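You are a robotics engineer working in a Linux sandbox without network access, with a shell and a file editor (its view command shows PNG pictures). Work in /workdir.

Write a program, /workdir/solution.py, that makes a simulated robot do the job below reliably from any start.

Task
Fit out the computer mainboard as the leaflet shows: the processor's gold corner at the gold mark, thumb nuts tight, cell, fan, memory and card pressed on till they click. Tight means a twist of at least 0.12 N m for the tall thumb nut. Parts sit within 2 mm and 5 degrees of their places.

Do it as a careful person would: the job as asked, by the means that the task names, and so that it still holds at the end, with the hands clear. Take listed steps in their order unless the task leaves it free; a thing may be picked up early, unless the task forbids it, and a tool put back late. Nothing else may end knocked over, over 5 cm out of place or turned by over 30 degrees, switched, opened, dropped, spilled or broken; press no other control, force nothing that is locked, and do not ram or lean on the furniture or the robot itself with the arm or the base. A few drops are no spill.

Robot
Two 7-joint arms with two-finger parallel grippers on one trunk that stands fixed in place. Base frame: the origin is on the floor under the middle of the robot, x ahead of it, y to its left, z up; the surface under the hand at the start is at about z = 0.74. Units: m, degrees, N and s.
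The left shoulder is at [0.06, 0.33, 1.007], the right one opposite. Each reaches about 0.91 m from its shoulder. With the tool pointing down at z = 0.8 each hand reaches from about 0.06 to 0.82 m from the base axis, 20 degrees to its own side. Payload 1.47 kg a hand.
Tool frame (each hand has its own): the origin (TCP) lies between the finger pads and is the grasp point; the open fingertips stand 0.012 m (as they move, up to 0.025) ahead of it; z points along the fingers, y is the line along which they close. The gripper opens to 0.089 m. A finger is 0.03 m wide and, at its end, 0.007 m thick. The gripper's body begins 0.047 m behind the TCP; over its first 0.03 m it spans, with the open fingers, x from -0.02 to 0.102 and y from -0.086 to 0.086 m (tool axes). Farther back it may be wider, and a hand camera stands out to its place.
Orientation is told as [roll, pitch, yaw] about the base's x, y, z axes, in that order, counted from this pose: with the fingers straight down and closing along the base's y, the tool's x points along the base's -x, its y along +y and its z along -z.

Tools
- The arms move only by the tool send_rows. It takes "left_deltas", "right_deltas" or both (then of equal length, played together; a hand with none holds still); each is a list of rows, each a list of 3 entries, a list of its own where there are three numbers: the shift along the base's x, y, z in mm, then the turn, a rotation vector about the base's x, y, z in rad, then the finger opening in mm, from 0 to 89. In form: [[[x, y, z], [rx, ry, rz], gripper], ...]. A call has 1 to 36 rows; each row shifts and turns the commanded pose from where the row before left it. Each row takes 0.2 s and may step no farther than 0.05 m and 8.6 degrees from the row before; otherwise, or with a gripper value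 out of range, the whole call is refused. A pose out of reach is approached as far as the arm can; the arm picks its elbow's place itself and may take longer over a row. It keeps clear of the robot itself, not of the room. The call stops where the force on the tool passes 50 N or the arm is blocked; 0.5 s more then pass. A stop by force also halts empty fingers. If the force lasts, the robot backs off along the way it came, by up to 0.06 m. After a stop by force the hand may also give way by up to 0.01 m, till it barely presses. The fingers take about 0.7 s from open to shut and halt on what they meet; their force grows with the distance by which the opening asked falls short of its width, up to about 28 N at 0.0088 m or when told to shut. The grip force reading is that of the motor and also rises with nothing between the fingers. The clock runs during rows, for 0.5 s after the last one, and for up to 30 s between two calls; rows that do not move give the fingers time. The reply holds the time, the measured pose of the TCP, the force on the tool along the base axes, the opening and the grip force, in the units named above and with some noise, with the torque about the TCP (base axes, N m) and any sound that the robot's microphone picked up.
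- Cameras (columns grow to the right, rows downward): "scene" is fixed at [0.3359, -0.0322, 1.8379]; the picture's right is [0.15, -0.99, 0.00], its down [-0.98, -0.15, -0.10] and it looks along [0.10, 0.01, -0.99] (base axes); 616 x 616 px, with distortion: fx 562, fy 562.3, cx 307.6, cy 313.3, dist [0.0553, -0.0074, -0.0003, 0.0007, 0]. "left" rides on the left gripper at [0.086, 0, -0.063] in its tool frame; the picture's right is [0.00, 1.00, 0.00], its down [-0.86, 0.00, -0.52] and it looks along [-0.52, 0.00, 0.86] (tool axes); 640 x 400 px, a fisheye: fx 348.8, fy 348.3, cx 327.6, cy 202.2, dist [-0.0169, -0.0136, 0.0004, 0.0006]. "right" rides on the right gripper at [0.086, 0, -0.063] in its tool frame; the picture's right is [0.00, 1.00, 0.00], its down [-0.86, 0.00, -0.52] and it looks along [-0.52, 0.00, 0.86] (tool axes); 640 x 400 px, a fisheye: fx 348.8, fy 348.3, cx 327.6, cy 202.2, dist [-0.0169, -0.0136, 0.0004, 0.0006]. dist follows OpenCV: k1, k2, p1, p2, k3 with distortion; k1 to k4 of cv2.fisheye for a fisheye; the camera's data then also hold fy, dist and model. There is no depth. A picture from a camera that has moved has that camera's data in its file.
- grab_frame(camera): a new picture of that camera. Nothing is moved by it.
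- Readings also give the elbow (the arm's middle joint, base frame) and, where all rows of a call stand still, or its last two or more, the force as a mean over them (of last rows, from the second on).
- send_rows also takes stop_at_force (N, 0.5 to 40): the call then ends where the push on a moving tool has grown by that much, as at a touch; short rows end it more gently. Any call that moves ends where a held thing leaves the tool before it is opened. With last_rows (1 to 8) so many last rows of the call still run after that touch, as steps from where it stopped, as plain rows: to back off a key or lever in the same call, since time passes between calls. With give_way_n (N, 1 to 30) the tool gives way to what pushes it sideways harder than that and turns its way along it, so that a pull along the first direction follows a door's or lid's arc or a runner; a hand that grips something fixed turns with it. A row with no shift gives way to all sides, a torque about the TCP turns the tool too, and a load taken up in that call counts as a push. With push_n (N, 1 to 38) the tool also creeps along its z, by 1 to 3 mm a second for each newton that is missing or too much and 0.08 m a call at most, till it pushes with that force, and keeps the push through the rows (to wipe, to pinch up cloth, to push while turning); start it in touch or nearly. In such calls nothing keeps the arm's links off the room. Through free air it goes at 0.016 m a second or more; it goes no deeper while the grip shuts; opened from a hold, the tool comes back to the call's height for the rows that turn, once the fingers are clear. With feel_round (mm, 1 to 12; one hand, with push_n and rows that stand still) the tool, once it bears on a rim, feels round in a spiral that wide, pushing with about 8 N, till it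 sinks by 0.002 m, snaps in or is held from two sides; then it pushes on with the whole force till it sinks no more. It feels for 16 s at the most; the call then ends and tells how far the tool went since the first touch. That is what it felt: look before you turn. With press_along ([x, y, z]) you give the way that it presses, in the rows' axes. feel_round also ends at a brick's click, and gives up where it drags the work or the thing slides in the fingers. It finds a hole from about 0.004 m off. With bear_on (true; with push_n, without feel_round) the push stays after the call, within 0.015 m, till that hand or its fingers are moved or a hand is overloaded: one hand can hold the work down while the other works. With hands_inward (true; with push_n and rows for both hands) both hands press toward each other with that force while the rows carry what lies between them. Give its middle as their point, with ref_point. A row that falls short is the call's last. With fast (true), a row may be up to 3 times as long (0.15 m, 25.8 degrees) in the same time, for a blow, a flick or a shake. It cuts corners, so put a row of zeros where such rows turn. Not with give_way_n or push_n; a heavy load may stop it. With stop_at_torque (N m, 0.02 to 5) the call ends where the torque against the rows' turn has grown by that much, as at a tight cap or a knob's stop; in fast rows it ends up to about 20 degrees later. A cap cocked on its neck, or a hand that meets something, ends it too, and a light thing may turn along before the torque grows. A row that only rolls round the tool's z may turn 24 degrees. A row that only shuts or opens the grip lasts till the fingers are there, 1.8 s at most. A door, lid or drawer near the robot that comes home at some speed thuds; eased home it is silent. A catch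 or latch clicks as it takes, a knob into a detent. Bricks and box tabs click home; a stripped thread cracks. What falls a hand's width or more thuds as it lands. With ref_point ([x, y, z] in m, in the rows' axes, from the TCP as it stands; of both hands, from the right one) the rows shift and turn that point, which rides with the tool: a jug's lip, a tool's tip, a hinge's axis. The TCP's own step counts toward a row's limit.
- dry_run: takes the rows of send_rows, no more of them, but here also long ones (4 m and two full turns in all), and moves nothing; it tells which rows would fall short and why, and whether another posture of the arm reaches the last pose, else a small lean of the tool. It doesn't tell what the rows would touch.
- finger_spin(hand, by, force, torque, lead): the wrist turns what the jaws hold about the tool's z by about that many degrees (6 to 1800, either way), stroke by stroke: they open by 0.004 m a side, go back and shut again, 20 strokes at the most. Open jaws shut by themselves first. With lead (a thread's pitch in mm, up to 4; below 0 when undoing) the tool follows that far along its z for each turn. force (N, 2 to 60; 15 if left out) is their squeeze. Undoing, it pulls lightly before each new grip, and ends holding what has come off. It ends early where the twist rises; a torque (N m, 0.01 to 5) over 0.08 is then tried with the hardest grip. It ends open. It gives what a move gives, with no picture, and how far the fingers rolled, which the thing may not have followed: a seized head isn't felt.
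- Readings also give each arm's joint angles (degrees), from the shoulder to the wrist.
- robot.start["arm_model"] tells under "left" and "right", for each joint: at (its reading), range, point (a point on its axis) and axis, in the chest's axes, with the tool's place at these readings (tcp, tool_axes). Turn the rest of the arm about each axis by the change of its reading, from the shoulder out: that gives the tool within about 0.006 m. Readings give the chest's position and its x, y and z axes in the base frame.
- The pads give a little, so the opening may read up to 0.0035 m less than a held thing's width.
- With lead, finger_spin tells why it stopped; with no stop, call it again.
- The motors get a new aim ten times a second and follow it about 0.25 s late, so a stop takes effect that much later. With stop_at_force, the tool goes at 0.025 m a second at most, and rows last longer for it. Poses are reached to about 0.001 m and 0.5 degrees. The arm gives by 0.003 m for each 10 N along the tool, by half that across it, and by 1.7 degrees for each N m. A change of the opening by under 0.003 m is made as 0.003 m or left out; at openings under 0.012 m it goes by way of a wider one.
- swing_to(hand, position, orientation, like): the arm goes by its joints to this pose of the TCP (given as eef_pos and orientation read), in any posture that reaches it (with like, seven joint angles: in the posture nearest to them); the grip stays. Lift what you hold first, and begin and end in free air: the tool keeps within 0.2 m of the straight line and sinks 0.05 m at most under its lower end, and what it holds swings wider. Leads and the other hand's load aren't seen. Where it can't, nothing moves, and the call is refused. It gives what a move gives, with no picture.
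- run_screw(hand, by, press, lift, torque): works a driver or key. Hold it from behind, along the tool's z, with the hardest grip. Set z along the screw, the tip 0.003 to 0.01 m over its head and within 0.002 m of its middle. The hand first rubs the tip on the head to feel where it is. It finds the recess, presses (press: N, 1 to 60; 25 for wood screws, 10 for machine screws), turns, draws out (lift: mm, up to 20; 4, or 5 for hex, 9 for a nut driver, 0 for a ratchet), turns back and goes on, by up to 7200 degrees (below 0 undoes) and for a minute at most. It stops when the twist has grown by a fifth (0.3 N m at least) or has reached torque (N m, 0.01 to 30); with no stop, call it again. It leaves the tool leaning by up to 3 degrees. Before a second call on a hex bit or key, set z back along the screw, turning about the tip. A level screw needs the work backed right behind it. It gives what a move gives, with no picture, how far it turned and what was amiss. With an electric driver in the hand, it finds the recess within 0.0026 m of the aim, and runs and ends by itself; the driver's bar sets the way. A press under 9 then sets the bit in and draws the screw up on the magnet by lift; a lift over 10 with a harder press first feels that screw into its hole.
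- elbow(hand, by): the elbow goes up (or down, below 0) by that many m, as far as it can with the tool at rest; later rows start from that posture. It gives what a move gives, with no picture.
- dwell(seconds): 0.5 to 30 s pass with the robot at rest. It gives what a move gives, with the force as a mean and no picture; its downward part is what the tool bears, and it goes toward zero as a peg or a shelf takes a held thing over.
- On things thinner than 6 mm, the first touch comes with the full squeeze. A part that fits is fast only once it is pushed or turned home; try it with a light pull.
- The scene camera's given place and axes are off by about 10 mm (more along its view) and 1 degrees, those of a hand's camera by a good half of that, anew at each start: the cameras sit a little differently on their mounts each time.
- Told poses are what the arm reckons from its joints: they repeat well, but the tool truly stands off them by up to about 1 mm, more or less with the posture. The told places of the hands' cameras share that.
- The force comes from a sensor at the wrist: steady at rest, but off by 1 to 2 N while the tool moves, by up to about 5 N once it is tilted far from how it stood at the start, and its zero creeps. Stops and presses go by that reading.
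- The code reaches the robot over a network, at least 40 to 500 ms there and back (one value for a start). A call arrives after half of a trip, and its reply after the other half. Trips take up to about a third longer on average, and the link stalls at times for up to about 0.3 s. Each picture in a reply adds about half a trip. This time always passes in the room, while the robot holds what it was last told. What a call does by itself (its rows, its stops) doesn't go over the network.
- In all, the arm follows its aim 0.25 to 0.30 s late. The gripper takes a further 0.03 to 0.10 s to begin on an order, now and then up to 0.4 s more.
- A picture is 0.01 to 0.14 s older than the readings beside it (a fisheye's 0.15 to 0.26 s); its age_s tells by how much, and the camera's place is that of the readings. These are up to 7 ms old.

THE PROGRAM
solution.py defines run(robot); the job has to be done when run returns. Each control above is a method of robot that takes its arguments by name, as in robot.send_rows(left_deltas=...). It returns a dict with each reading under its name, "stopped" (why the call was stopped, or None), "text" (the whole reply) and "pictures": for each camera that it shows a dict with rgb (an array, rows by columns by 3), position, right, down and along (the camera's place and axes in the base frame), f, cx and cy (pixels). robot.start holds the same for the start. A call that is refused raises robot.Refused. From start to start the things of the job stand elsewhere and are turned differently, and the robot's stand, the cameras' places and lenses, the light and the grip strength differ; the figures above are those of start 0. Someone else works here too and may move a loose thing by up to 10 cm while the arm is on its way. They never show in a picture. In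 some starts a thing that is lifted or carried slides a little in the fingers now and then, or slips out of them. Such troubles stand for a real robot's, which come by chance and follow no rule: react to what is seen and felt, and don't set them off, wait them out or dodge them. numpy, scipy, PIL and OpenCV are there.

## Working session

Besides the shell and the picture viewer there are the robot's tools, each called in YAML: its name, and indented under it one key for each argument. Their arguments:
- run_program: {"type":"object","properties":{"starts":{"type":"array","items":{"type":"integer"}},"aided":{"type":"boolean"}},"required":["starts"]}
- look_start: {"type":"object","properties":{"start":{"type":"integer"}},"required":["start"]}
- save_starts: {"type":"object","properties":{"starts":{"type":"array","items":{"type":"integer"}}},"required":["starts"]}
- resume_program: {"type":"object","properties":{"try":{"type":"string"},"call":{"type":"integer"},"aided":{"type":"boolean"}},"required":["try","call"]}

Start 0 reads:
clock: 0.0
left_eef_pos: [0.4264, 0.1797, 1.0766]
left_orientation: [0.0, 0.0, 0.1]
left_ft_force: [0.0, 0.0, 0.0]
left_wrist_torque: [0.0, 0.0, 0.0]
left_opening: 0.0888
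left_finger_force: 0.1
left_joint angles: [68.4, -21.3, -37.9, 115.1, -13.0, 82.2, -145.7]
left_elbow: [0.0649, 0.405, 1.295]
right_eef_pos: [0.5413, -0.2852, 0.9875]
right_orientation: [0.0, 0.0, 0.0]
right_ft_force: [0.0, 0.0, 0.0]
right_wrist_torque: [0.0, 0.0, 0.0]
right_opening: 0.0888
right_finger_force: 0.1
right_joint angles: [106.2, -31.3, -86.5, 109.6, -32.4, 75.1, -150.4]
right_elbow: [0.1521, -0.459, 1.2592]
chest position: [0.0002, 0.0001, 1.0071]
chest axes: [[1.0, 0.0004, 0.0], [-0.0004, 1.0, 0.0], [0.0, 0.0, 1.0]]
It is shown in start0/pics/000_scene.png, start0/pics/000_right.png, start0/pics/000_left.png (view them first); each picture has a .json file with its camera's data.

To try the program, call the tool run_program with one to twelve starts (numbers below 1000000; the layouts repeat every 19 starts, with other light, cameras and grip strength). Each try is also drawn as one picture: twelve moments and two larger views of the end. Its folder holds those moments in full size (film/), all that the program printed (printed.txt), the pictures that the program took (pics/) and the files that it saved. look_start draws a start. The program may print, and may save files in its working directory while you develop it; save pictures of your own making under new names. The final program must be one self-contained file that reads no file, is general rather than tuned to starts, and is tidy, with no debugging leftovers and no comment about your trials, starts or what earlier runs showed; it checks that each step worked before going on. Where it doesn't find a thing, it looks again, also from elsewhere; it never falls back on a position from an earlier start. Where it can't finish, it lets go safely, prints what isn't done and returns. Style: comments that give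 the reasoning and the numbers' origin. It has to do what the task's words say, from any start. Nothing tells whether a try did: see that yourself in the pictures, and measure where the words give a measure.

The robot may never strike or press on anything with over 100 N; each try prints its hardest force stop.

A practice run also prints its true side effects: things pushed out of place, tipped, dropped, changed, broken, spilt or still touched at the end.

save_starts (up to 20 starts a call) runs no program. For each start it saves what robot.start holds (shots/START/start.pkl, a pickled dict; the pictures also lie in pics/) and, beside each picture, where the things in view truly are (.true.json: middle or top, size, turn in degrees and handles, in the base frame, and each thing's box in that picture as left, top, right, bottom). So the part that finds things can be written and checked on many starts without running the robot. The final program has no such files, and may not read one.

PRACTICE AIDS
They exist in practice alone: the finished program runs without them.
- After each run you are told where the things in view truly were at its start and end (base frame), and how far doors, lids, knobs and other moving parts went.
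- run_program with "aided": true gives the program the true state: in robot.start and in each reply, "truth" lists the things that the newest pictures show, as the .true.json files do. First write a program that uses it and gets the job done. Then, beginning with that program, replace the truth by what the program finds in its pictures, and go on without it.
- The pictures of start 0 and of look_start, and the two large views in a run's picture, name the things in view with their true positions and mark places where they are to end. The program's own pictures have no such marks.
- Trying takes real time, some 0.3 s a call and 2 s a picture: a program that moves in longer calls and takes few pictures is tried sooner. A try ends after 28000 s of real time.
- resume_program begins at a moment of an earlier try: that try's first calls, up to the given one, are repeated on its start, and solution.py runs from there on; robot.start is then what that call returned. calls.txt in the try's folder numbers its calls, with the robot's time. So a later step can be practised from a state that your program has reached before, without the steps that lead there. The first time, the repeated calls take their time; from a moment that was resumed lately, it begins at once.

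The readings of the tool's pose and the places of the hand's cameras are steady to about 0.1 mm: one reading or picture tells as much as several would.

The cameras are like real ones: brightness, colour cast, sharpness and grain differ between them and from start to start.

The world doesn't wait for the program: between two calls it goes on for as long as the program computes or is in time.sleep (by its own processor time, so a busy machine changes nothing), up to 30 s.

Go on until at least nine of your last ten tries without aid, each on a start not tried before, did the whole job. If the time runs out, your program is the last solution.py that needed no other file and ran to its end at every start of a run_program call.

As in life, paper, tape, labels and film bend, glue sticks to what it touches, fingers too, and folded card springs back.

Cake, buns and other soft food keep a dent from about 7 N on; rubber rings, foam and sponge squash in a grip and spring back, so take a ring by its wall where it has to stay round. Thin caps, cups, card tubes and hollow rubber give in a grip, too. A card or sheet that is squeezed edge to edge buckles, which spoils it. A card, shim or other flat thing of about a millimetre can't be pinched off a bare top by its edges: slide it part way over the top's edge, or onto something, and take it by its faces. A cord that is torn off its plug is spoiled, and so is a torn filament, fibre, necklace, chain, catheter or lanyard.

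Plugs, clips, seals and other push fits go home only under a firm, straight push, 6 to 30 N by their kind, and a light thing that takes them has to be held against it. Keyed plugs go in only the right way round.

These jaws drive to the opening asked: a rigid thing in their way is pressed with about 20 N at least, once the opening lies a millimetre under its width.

```bash
cd /workdir; ls -laR . | head -50; cat start0/pics/*.json; nproc; free -g; python -c "import cv2, scipy, numpy; print(cv2.__version__, scipy.__version__, numpy.__version__)"; pip list 2>/dev/null
```

```text
.:
total 16
drwxr-xr-x  4 agent agent 4096 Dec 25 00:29 .
drwxr-xr-x 22 root  root  4096 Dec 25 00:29 ..
drwxr-xr-x  2 agent agent 4096 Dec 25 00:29 pics
drwxr-xr-x  3 agent agent 4096 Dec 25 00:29 start0

./pics:
total 8
drwxr-xr-x 2 agent agent 4096 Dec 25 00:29 .
drwxr-xr-x 4 agent agent 4096 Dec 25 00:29 ..

./start0:
total 12
drwxr-xr-x 3 agent agent 4096 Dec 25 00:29 .
drwxr-xr-x 4 agent agent 4096 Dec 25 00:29 ..
drwxr-xr-x 2 agent agent 4096 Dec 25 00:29 pics

./start0/pics:
total 1164
drwxr-xr-x 2 agent agent   4096 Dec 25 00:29 .
drwxr-xr-x 3 agent agent   4096 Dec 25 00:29 ..
-rw-r--r-- 1 agent agent    268 Jan  1  1970 000_left.json
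-rw-r--r-- 1 agent agent 338027 Jan  1  1970 000_left.png
-rw-r--r-- 1 agent agent    273 Jan  1  1970 000_right.json
-rw-r--r-- 1 agent agent 353013 Jan  1  1970 000_right.png
-rw-r--r-- 1 agent agent    276 Jan  1  1970 000_scene.json
-rw-r--r-- 1 agent agent 471245 Jan  1  1970 000_scene.png
{"position": [0.341, 0.18, 1.1392], "right": [-0.0003, 1.0, -0.0013], "down": [0.8562, 0.0009, 0.5166], "along": [0.5166, -0.001, -0.8562], "f": 348.8, "cx": 327.6, "cy": 202.2, "fy": 348.3, "dist": [-0.0169, -0.0136, 0.0004, 0.0006], "model": "fisheye", "age_s": 0.2}{"position": [0.455, -0.2847, 1.0507], "right": [0.0006, 1.0, -0.0015], "down": [0.8556, 0.0002, 0.5177], "along": [0.5177, -0.0015, -0.8556], "f": 348.8, "cx": 327.6, "cy": 202.2, "fy": 348.3, "dist": [-0.0169, -0.0136, 0.0004, 0.0006], "model": "fisheye", "age_s": 0.244}{"position": [0.3359, -0.0322, 1.8379], "right": [0.1471, -0.9891, 0.0], "down": [-0.9842, -0.1463, -0.0997], "along": [0.0986, 0.0147, -0.995], "f": 562.0, "cx": 307.6, "cy": 313.3, "fy": 562.3, "dist": [0.0553, -0.0074, -0.0003, 0.0007, 0], "model": "radial", "age_s": 0.09}2
               total        used        free      shared  buff/cache   available
Mem:               3           0           3           0           0           3
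Swap:              0           0           0
4.12.0 1.16.1 2.3.5
```

View /workdir/start0/pics/000_scene.png

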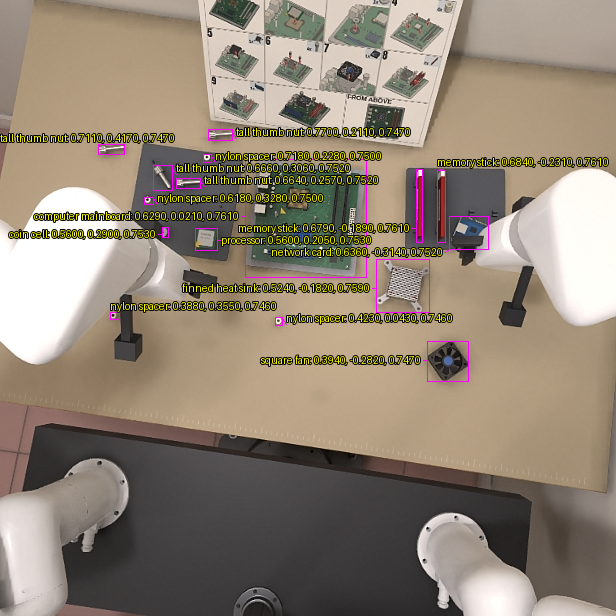

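View /workdir/start0/pics/000_right.png

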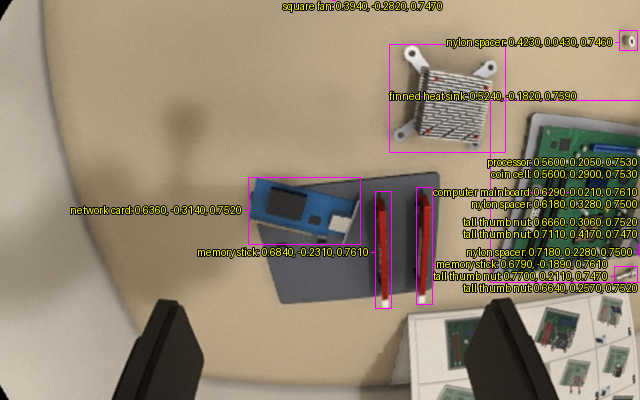

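View /workdir/start0/pics/000_left.png

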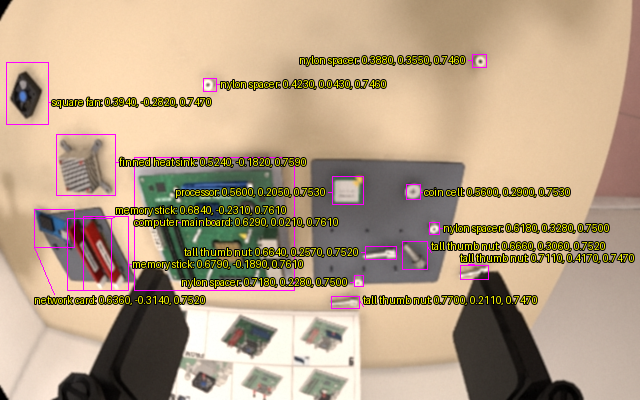

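save_starts:
  starts: [0,1,2,3,4,5,6,7,8,9,10,11,12,13,14,15,16,17,18]

```text
shots/0: start.pkl, pics/000_scene.true.json, pics/000_right.true.json, pics/000_left.true.json
shots/1: start.pkl, pics/000_scene.true.json, pics/000_right.true.json, pics/000_left.true.json
shots/2: start.pkl, pics/000_scene.true.json, pics/000_right.true.json, pics/000_left.true.json
shots/3: start.pkl, pics/000_scene.true.json, pics/000_right.true.json, pics/000_left.true.json
shots/4: start.pkl, pics/000_scene.true.json, pics/000_right.true.json, pics/000_left.true.json
shots/5: start.pkl, pics/000_scene.true.json, pics/000_right.true.json, pics/000_left.true.json
shots/6: start.pkl, pics/000_scene.true.json, pics/000_right.true.json, pics/000_left.true.json
shots/7: start.pkl, pics/000_scene.true.json, pics/000_right.true.json, pics/000_left.true.json
shots/8: start.pkl, pics/000_scene.true.json, pics/000_right.true.json, pics/000_left.true.json
shots/9: start.pkl, pics/000_scene.true.json, pics/000_right.true.json, pics/000_left.true.json
shots/10: start.pkl, pics/000_scene.true.json, pics/000_right.true.json, pics/000_left.true.json
shots/11: start.pkl, pics/000_scene.true.json, pics/000_right.true.json, pics/000_left.true.json
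shots/12: start.pkl, pics/000_scene.true.json, pics/000_right.true.json, pics/000_left.true.json
shots/13: start.pkl, pics/000_scene.true.json, pics/000_right.true.json, pics/000_left.true.json
shots/14: start.pkl, pics/000_scene.true.json, pics/000_right.true.json, pics/000_left.true.json
shots/15: start.pkl, pics/000_scene.true.json, pics/000_right.true.json, pics/000_left.true.json
shots/16: start.pkl, pics/000_scene.true.json, pics/000_right.true.json, pics/000_left.true.json
shots/17: start.pkl, pics/000_scene.true.json, pics/000_right.true.json, pics/000_left.true.json
shots/18: start.pkl, pics/000_scene.true.json, pics/000_right.true.json, pics/000_left.true.json
```

```bash
cd /workdir; ls -R shots/0; cat shots/0/pics/000_scene.true.json; echo; python -c "
import pickle
d=pickle.load(open('shots/0/start.pkl','rb'))
for k,v in d.items():
    if k=='pictures':
        for c,p in v.items(): print(c,{a:(b if a!='rgb' else b.shape) for a,b in p.items()})
    else: print(k,':',v)
"
```

```text
shots/0:
pics
start.pkl

shots/0/pics:
000_left.json
000_left.png
000_left.true.json
000_right.json
000_right.png
000_right.true.json
000_scene.json
000_scene.png
000_scene.true.json
{"time_s": 0.0, "things": [{"name": "computer mainboard", "centre": [0.629, 0.021, 0.761], "size": [0.212, 0.212, 0.043], "yaw": -88.0, "tilt": 0, "foot_top_z": [0.74, 0.783], "box": [245, 159, 366, 277]}, {"name": "processor", "centre": [0.56, 0.205, 0.753], "size": [0.037, 0.037, 0.004], "yaw": -90.0, "tilt": 0, "foot_top_z": [0.751, 0.755], "box": [195, 228, 217, 250]}, {"name": "finned heat sink", "centre": [0.524, -0.182, 0.759], "size": [0.089, 0.089, 0.039], "yaw": 176.0, "tilt": 0, "foot_top_z": [0.74, 0.779], "box": [376, 259, 429, 312]}, {"name": "nylon spacer", "centre": [0.718, 0.228, 0.75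], "size": [0.012, 0.012, 0.012], "yaw": -31.0, "tilt": 0, "foot_top_z": [0.744, 0.756], "box": [203, 154, 211, 162]}, {"name": "nylon spacer", "centre": [0.618, 0.328, 0.75], "size": [0.012, 0.012, 0.012], "yaw": 126.0, "tilt": 0, "foot_top_z": [0.744, 0.756], "box": [144, 197, 153, 204]}, {"name": "nylon spacer", "centre": [0.388, 0.355, 0.746], "size": [0.012, 0.012, 0.012], "yaw": 30.0, "tilt": 0, "foot_top_z": [0.74, 0.752], "box": [110, 312, 119, 319]}, {"name": "nylon spacer", "centre": [0.423, 0.043, 0.746], "size": [0.012, 0.012, 0.012], "yaw": 33.0, "tilt": 0, "foot_top_z": [0.74, 0.752], "box": [275, 317, 282, 325]}, {"name": "coin cell", "centre": [0.56, 0.29, 0.753], "size": [0.02, 0.02, 0.003], "yaw": -90.0, "tilt": 0, "foot_top_z": [0.751, 0.754], "box": [162, 227, 168, 237]}, {"name": "tall thumb nut", "centre": [0.711, 0.417, 0.747], "size": [0.018, 0.018, 0.045], "yaw": -5.0, "tilt": 83, "foot_top_z": [0.734, 0.761], "box": [98, 144, 124, 154]}, {"name": "tall thumb nut", "centre": [0.666, 0.306, 0.752], "size": [0.018, 0.018, 0.045], "yaw": -138.0, "tilt": 83, "foot_top_z": [0.74, 0.763], "box": [153, 165, 172, 190]}, {"name": "tall thumb nut", "centre": [0.664, 0.257, 0.752], "size": [0.018, 0.018, 0.045], "yaw": -75.0, "tilt": 83, "foot_top_z": [0.74, 0.763], "box": [176, 178, 200, 188]}, {"name": "tall thumb nut", "centre": [0.77, 0.211, 0.747], "size": [0.018, 0.018, 0.045], "yaw": -8.0, "tilt": 83, "foot_top_z": [0.734, 0.761], "box": [208, 129, 232, 140]}, {"name": "square fan", "centre": [0.394, -0.282, 0.747], "size": [0.056, 0.056, 0.015], "yaw": 132.0, "tilt": 0, "foot_top_z": [0.74, 0.755], "box": [427, 341, 468, 381]}, {"name": "memory stick", "centre": [0.679, -0.189, 0.761], "size": [0.007, 0.133, 0.034], "yaw": -83.0, "tilt": 3, "foot_top_z":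 [0.744, 0.778], "box": [416, 169, 422, 242]}, {"name": "memory stick", "centre": [0.684, -0.231, 0.761], "size": [0.007, 0.133, 0.034], "yaw": -83.0, "tilt": 3, "foot_top_z": [0.744, 0.778], "box": [437, 170, 445, 242]}, {"name": "network card", "centre": [0.636, -0.314, 0.752], "size": [0.099, 0.017, 0.062], "yaw": -105.0, "tilt": 90, "foot_top_z": [0.743, 0.761], "box": [449, 216, 488, 249]}]}
stopped : None
text : clock: 0.0
left_eef_pos: [0.4264, 0.1797, 1.0766]
left_orientation: [0.0, 0.0, 0.1]
left_ft_force: [0.0, 0.0, 0.0]
left_wrist_torque: [0.0, 0.0, 0.0]
left_opening: 0.0888
left_finger_force: 0.1
left_joint angles: [68.4, -21.3, -37.9, 115.1, -13.0, 82.2, -145.7]
left_elbow: [0.0649, 0.405, 1.295]
right_eef_pos: [0.5413, -0.2852, 0.9875]
right_orientation: [0.0, 0.0, 0.0]
right_ft_force: [0.0, 0.0, 0.0]
right_wrist_torque: [0.0, 0.0, 0.0]
right_opening: 0.0888
right_finger_force: 0.1
right_joint angles: [106.2, -31.3, -86.5, 109.6, -32.4, 75.1, -150.4]
right_elbow: [0.1521, -0.459, 1.2592]
chest position: [0.0002, 0.0001, 1.0071]
chest axes: [[1.0, 0.0004, 0.0], [-0.0004, 1.0, 0.0], [0.0, 0.0, 1.0]]
clock : 0.0
left_eef_pos : [0.4264, 0.1797, 1.0766]
left_orientation : [0.0, 0.0, 0.1]
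left_ft_force : [0.0, 0.0, 0.0]
left_wrist_torque : [0.0, 0.0, 0.0]
left_opening : 0.0888
left_finger_force : 0.1
left_joint angles : [68.4, -21.3, -37.9, 115.1, -13.0, 82.2, -145.7]
left_elbow : [0.0649, 0.405, 1.295]
right_eef_pos : [0.5413, -0.2852, 0.9875]
right_orientation : [0.0, 0.0, 0.0]
right_ft_force : [0.0, 0.0, 0.0]
right_wrist_torque : [0.0, 0.0, 0.0]
right_opening : 0.0888
right_finger_force : 0.1
right_joint angles : [106.2, -31.3, -86.5, 109.6, -32.4, 75.1, -150.4]
right_elbow : [0.1521, -0.459, 1.2592]
chest position : [0.0002, 0.0001, 1.0071]
chest axes : [[1.0, 0.0004, 0.0], [-0.0004, 1.0, 0.0], [0.0, 0.0, 1.0]]
scene {'position': array([ 0.3359, -0.0322,  1.8379]), 'right': array([ 0.1471, -0.9891,  0.    ]), 'down': array([-0.9842, -0.1463, -0.0997]), 'along': array([ 0.0986,  0.0147, -0.995 ]), 'f': 562.0, 'cx': 307.6, 'cy': 313.3, 'fy': 562.3, 'dist': array([ 0.0553, -0.0074, -0.0003,  0.0007,  0.    ]), 'model': 'radial', 'age_s': 0.09, 'rgb': (616, 616, 3)}
right {'position': array([ 0.455 , -0.2847,  1.0507]), 'right': array([ 6.0e-04,  1.0e+00, -1.5e-03]), 'down': array([8.556e-01, 2.000e-04, 5.177e-01]), 'along': array([ 0.5177, -0.0015, -0.8556]), 'f': 348.8, 'cx': 327.6, 'cy': 202.2, 'fy': 348.3, 'dist': array([-0.0169, -0.0136,  0.0004,  0.0006]), 'model': 'fisheye', 'age_s': 0.244, 'rgb': (400, 640, 3)}
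left {'position': array([0.341 , 0.18  , 1.1392]), 'right': array([-3.0e-04,  1.0e+00, -1.3e-03]), 'down': array([0.8562, 0.0009, 0.5166]), 'along': array([ 0.5166, -0.001 , -0.8562]), 'f': 348.8, 'cx': 327.6, 'cy': 202.2, 'fy': 348.3, 'dist': array([-0.0169, -0.0136,  0.0004,  0.0006]), 'model': 'fisheye', 'age_s': 0.2, 'rgb': (400, 640, 3)}
arm_model : {'left': {'at': [68.42, -21.26, -37.88, 115.06, -12.97, 82.24, -145.7], 'range': [[-175.0, 175.0], [-116.0, 118.0], [-175.0, 175.0], [-3.0, 181.0], [-175.0, 175.0], [-95.0, 178.0], [-175.0, 175.0]], 'point': [[0.06, 0.33, 0.0], [0.06, 0.33, 0.0], [0.0209, 0.4288, 0.2731], [0.0651, 0.4047, 0.2881], [0.3638, 0.2223, 0.3165], [0.3638, 0.2223, 0.3165], [0.4266, 0.1795, 0.2195]], 'axis': [[0.0, 0.0, -1.0], [0.9299, 0.3678, 0.0], [0.1333, -0.3371, -0.932], [0.5236, 0.8224, -0.2226], [-0.8188, 0.5579, 0.1355], [0.5631, 0.8264, -0.0001], [0.0005, -0.0002, 1.0]], 'slides': [False, False, False, False, False, False, False], 'tcp': [0.4265, 0.1795, 0.0697], 'tool_axes': [[-1.0, -0.0006, 0.0005], [-0.0006, 1.0, 0.0002], [-0.0005, 0.0002, -1.0]]}, 'right': {'at': [106.22, -31.26, -86.49, 109.63, -32.45, 75.06, -150.39], 'range': [[-175.0, 175.0], [-116.0, 118.0], [-175.0, 175.0], [-3.0, 181.0], [-175.0, 175.0], [-95.0, 178.0], [-175.0, 175.0]], 'point': [[0.06, -0.33, 0.0], [0.06, -0.33, 0.0], [0.1025, -0.476, 0.2505], [0.152, -0.4587, 0.2521], [0.475, -0.3231, 0.2273], [0.475, -0.3231, 0.2273], [0.5411, -0.2855, 0.1303]], 'axis': [[0.0, 0.0, 1.0], [-0.9602, -0.2794, 0.0], [0.145, -0.4983, 0.8548], [-0.2971, 0.8021, 0.518], [0.8402, 0.4773, -0.2572], [-0.4941, 0.8694, -0.0006], [0.0008, -0.0002, -1.0]], 'slides': [False, False, False, False, False, False, False], 'tcp': [0.5412, -0.2855, -0.0195], 'tool_axes': [[-1.0, 0.0, -0.0008],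 [0.0, 1.0, -0.0002], [0.0008, -0.0002, -1.0]]}}
```

```bash
cd /workdir; mkdir -p v; python -c "
from PIL import Image
ims=[Image.open(f'shots/{i}/pics/000_scene.png') for i in range(19)]
for k in range(2):
    W=Image.new('RGB',(616*3,400*3))
    for j,im in enumerate(ims[k*9:k*9+9]):
        W.paste(im.crop((0,0,616,400)),((j%3)*616,(j//3)*400))
    W.save(f'v/m{k}.png')
ims[0].crop((190,0,480,290)).resize((1160,1160),Image.LANCZOS).save('v/a.png')
"
```

```text
(no output)
```

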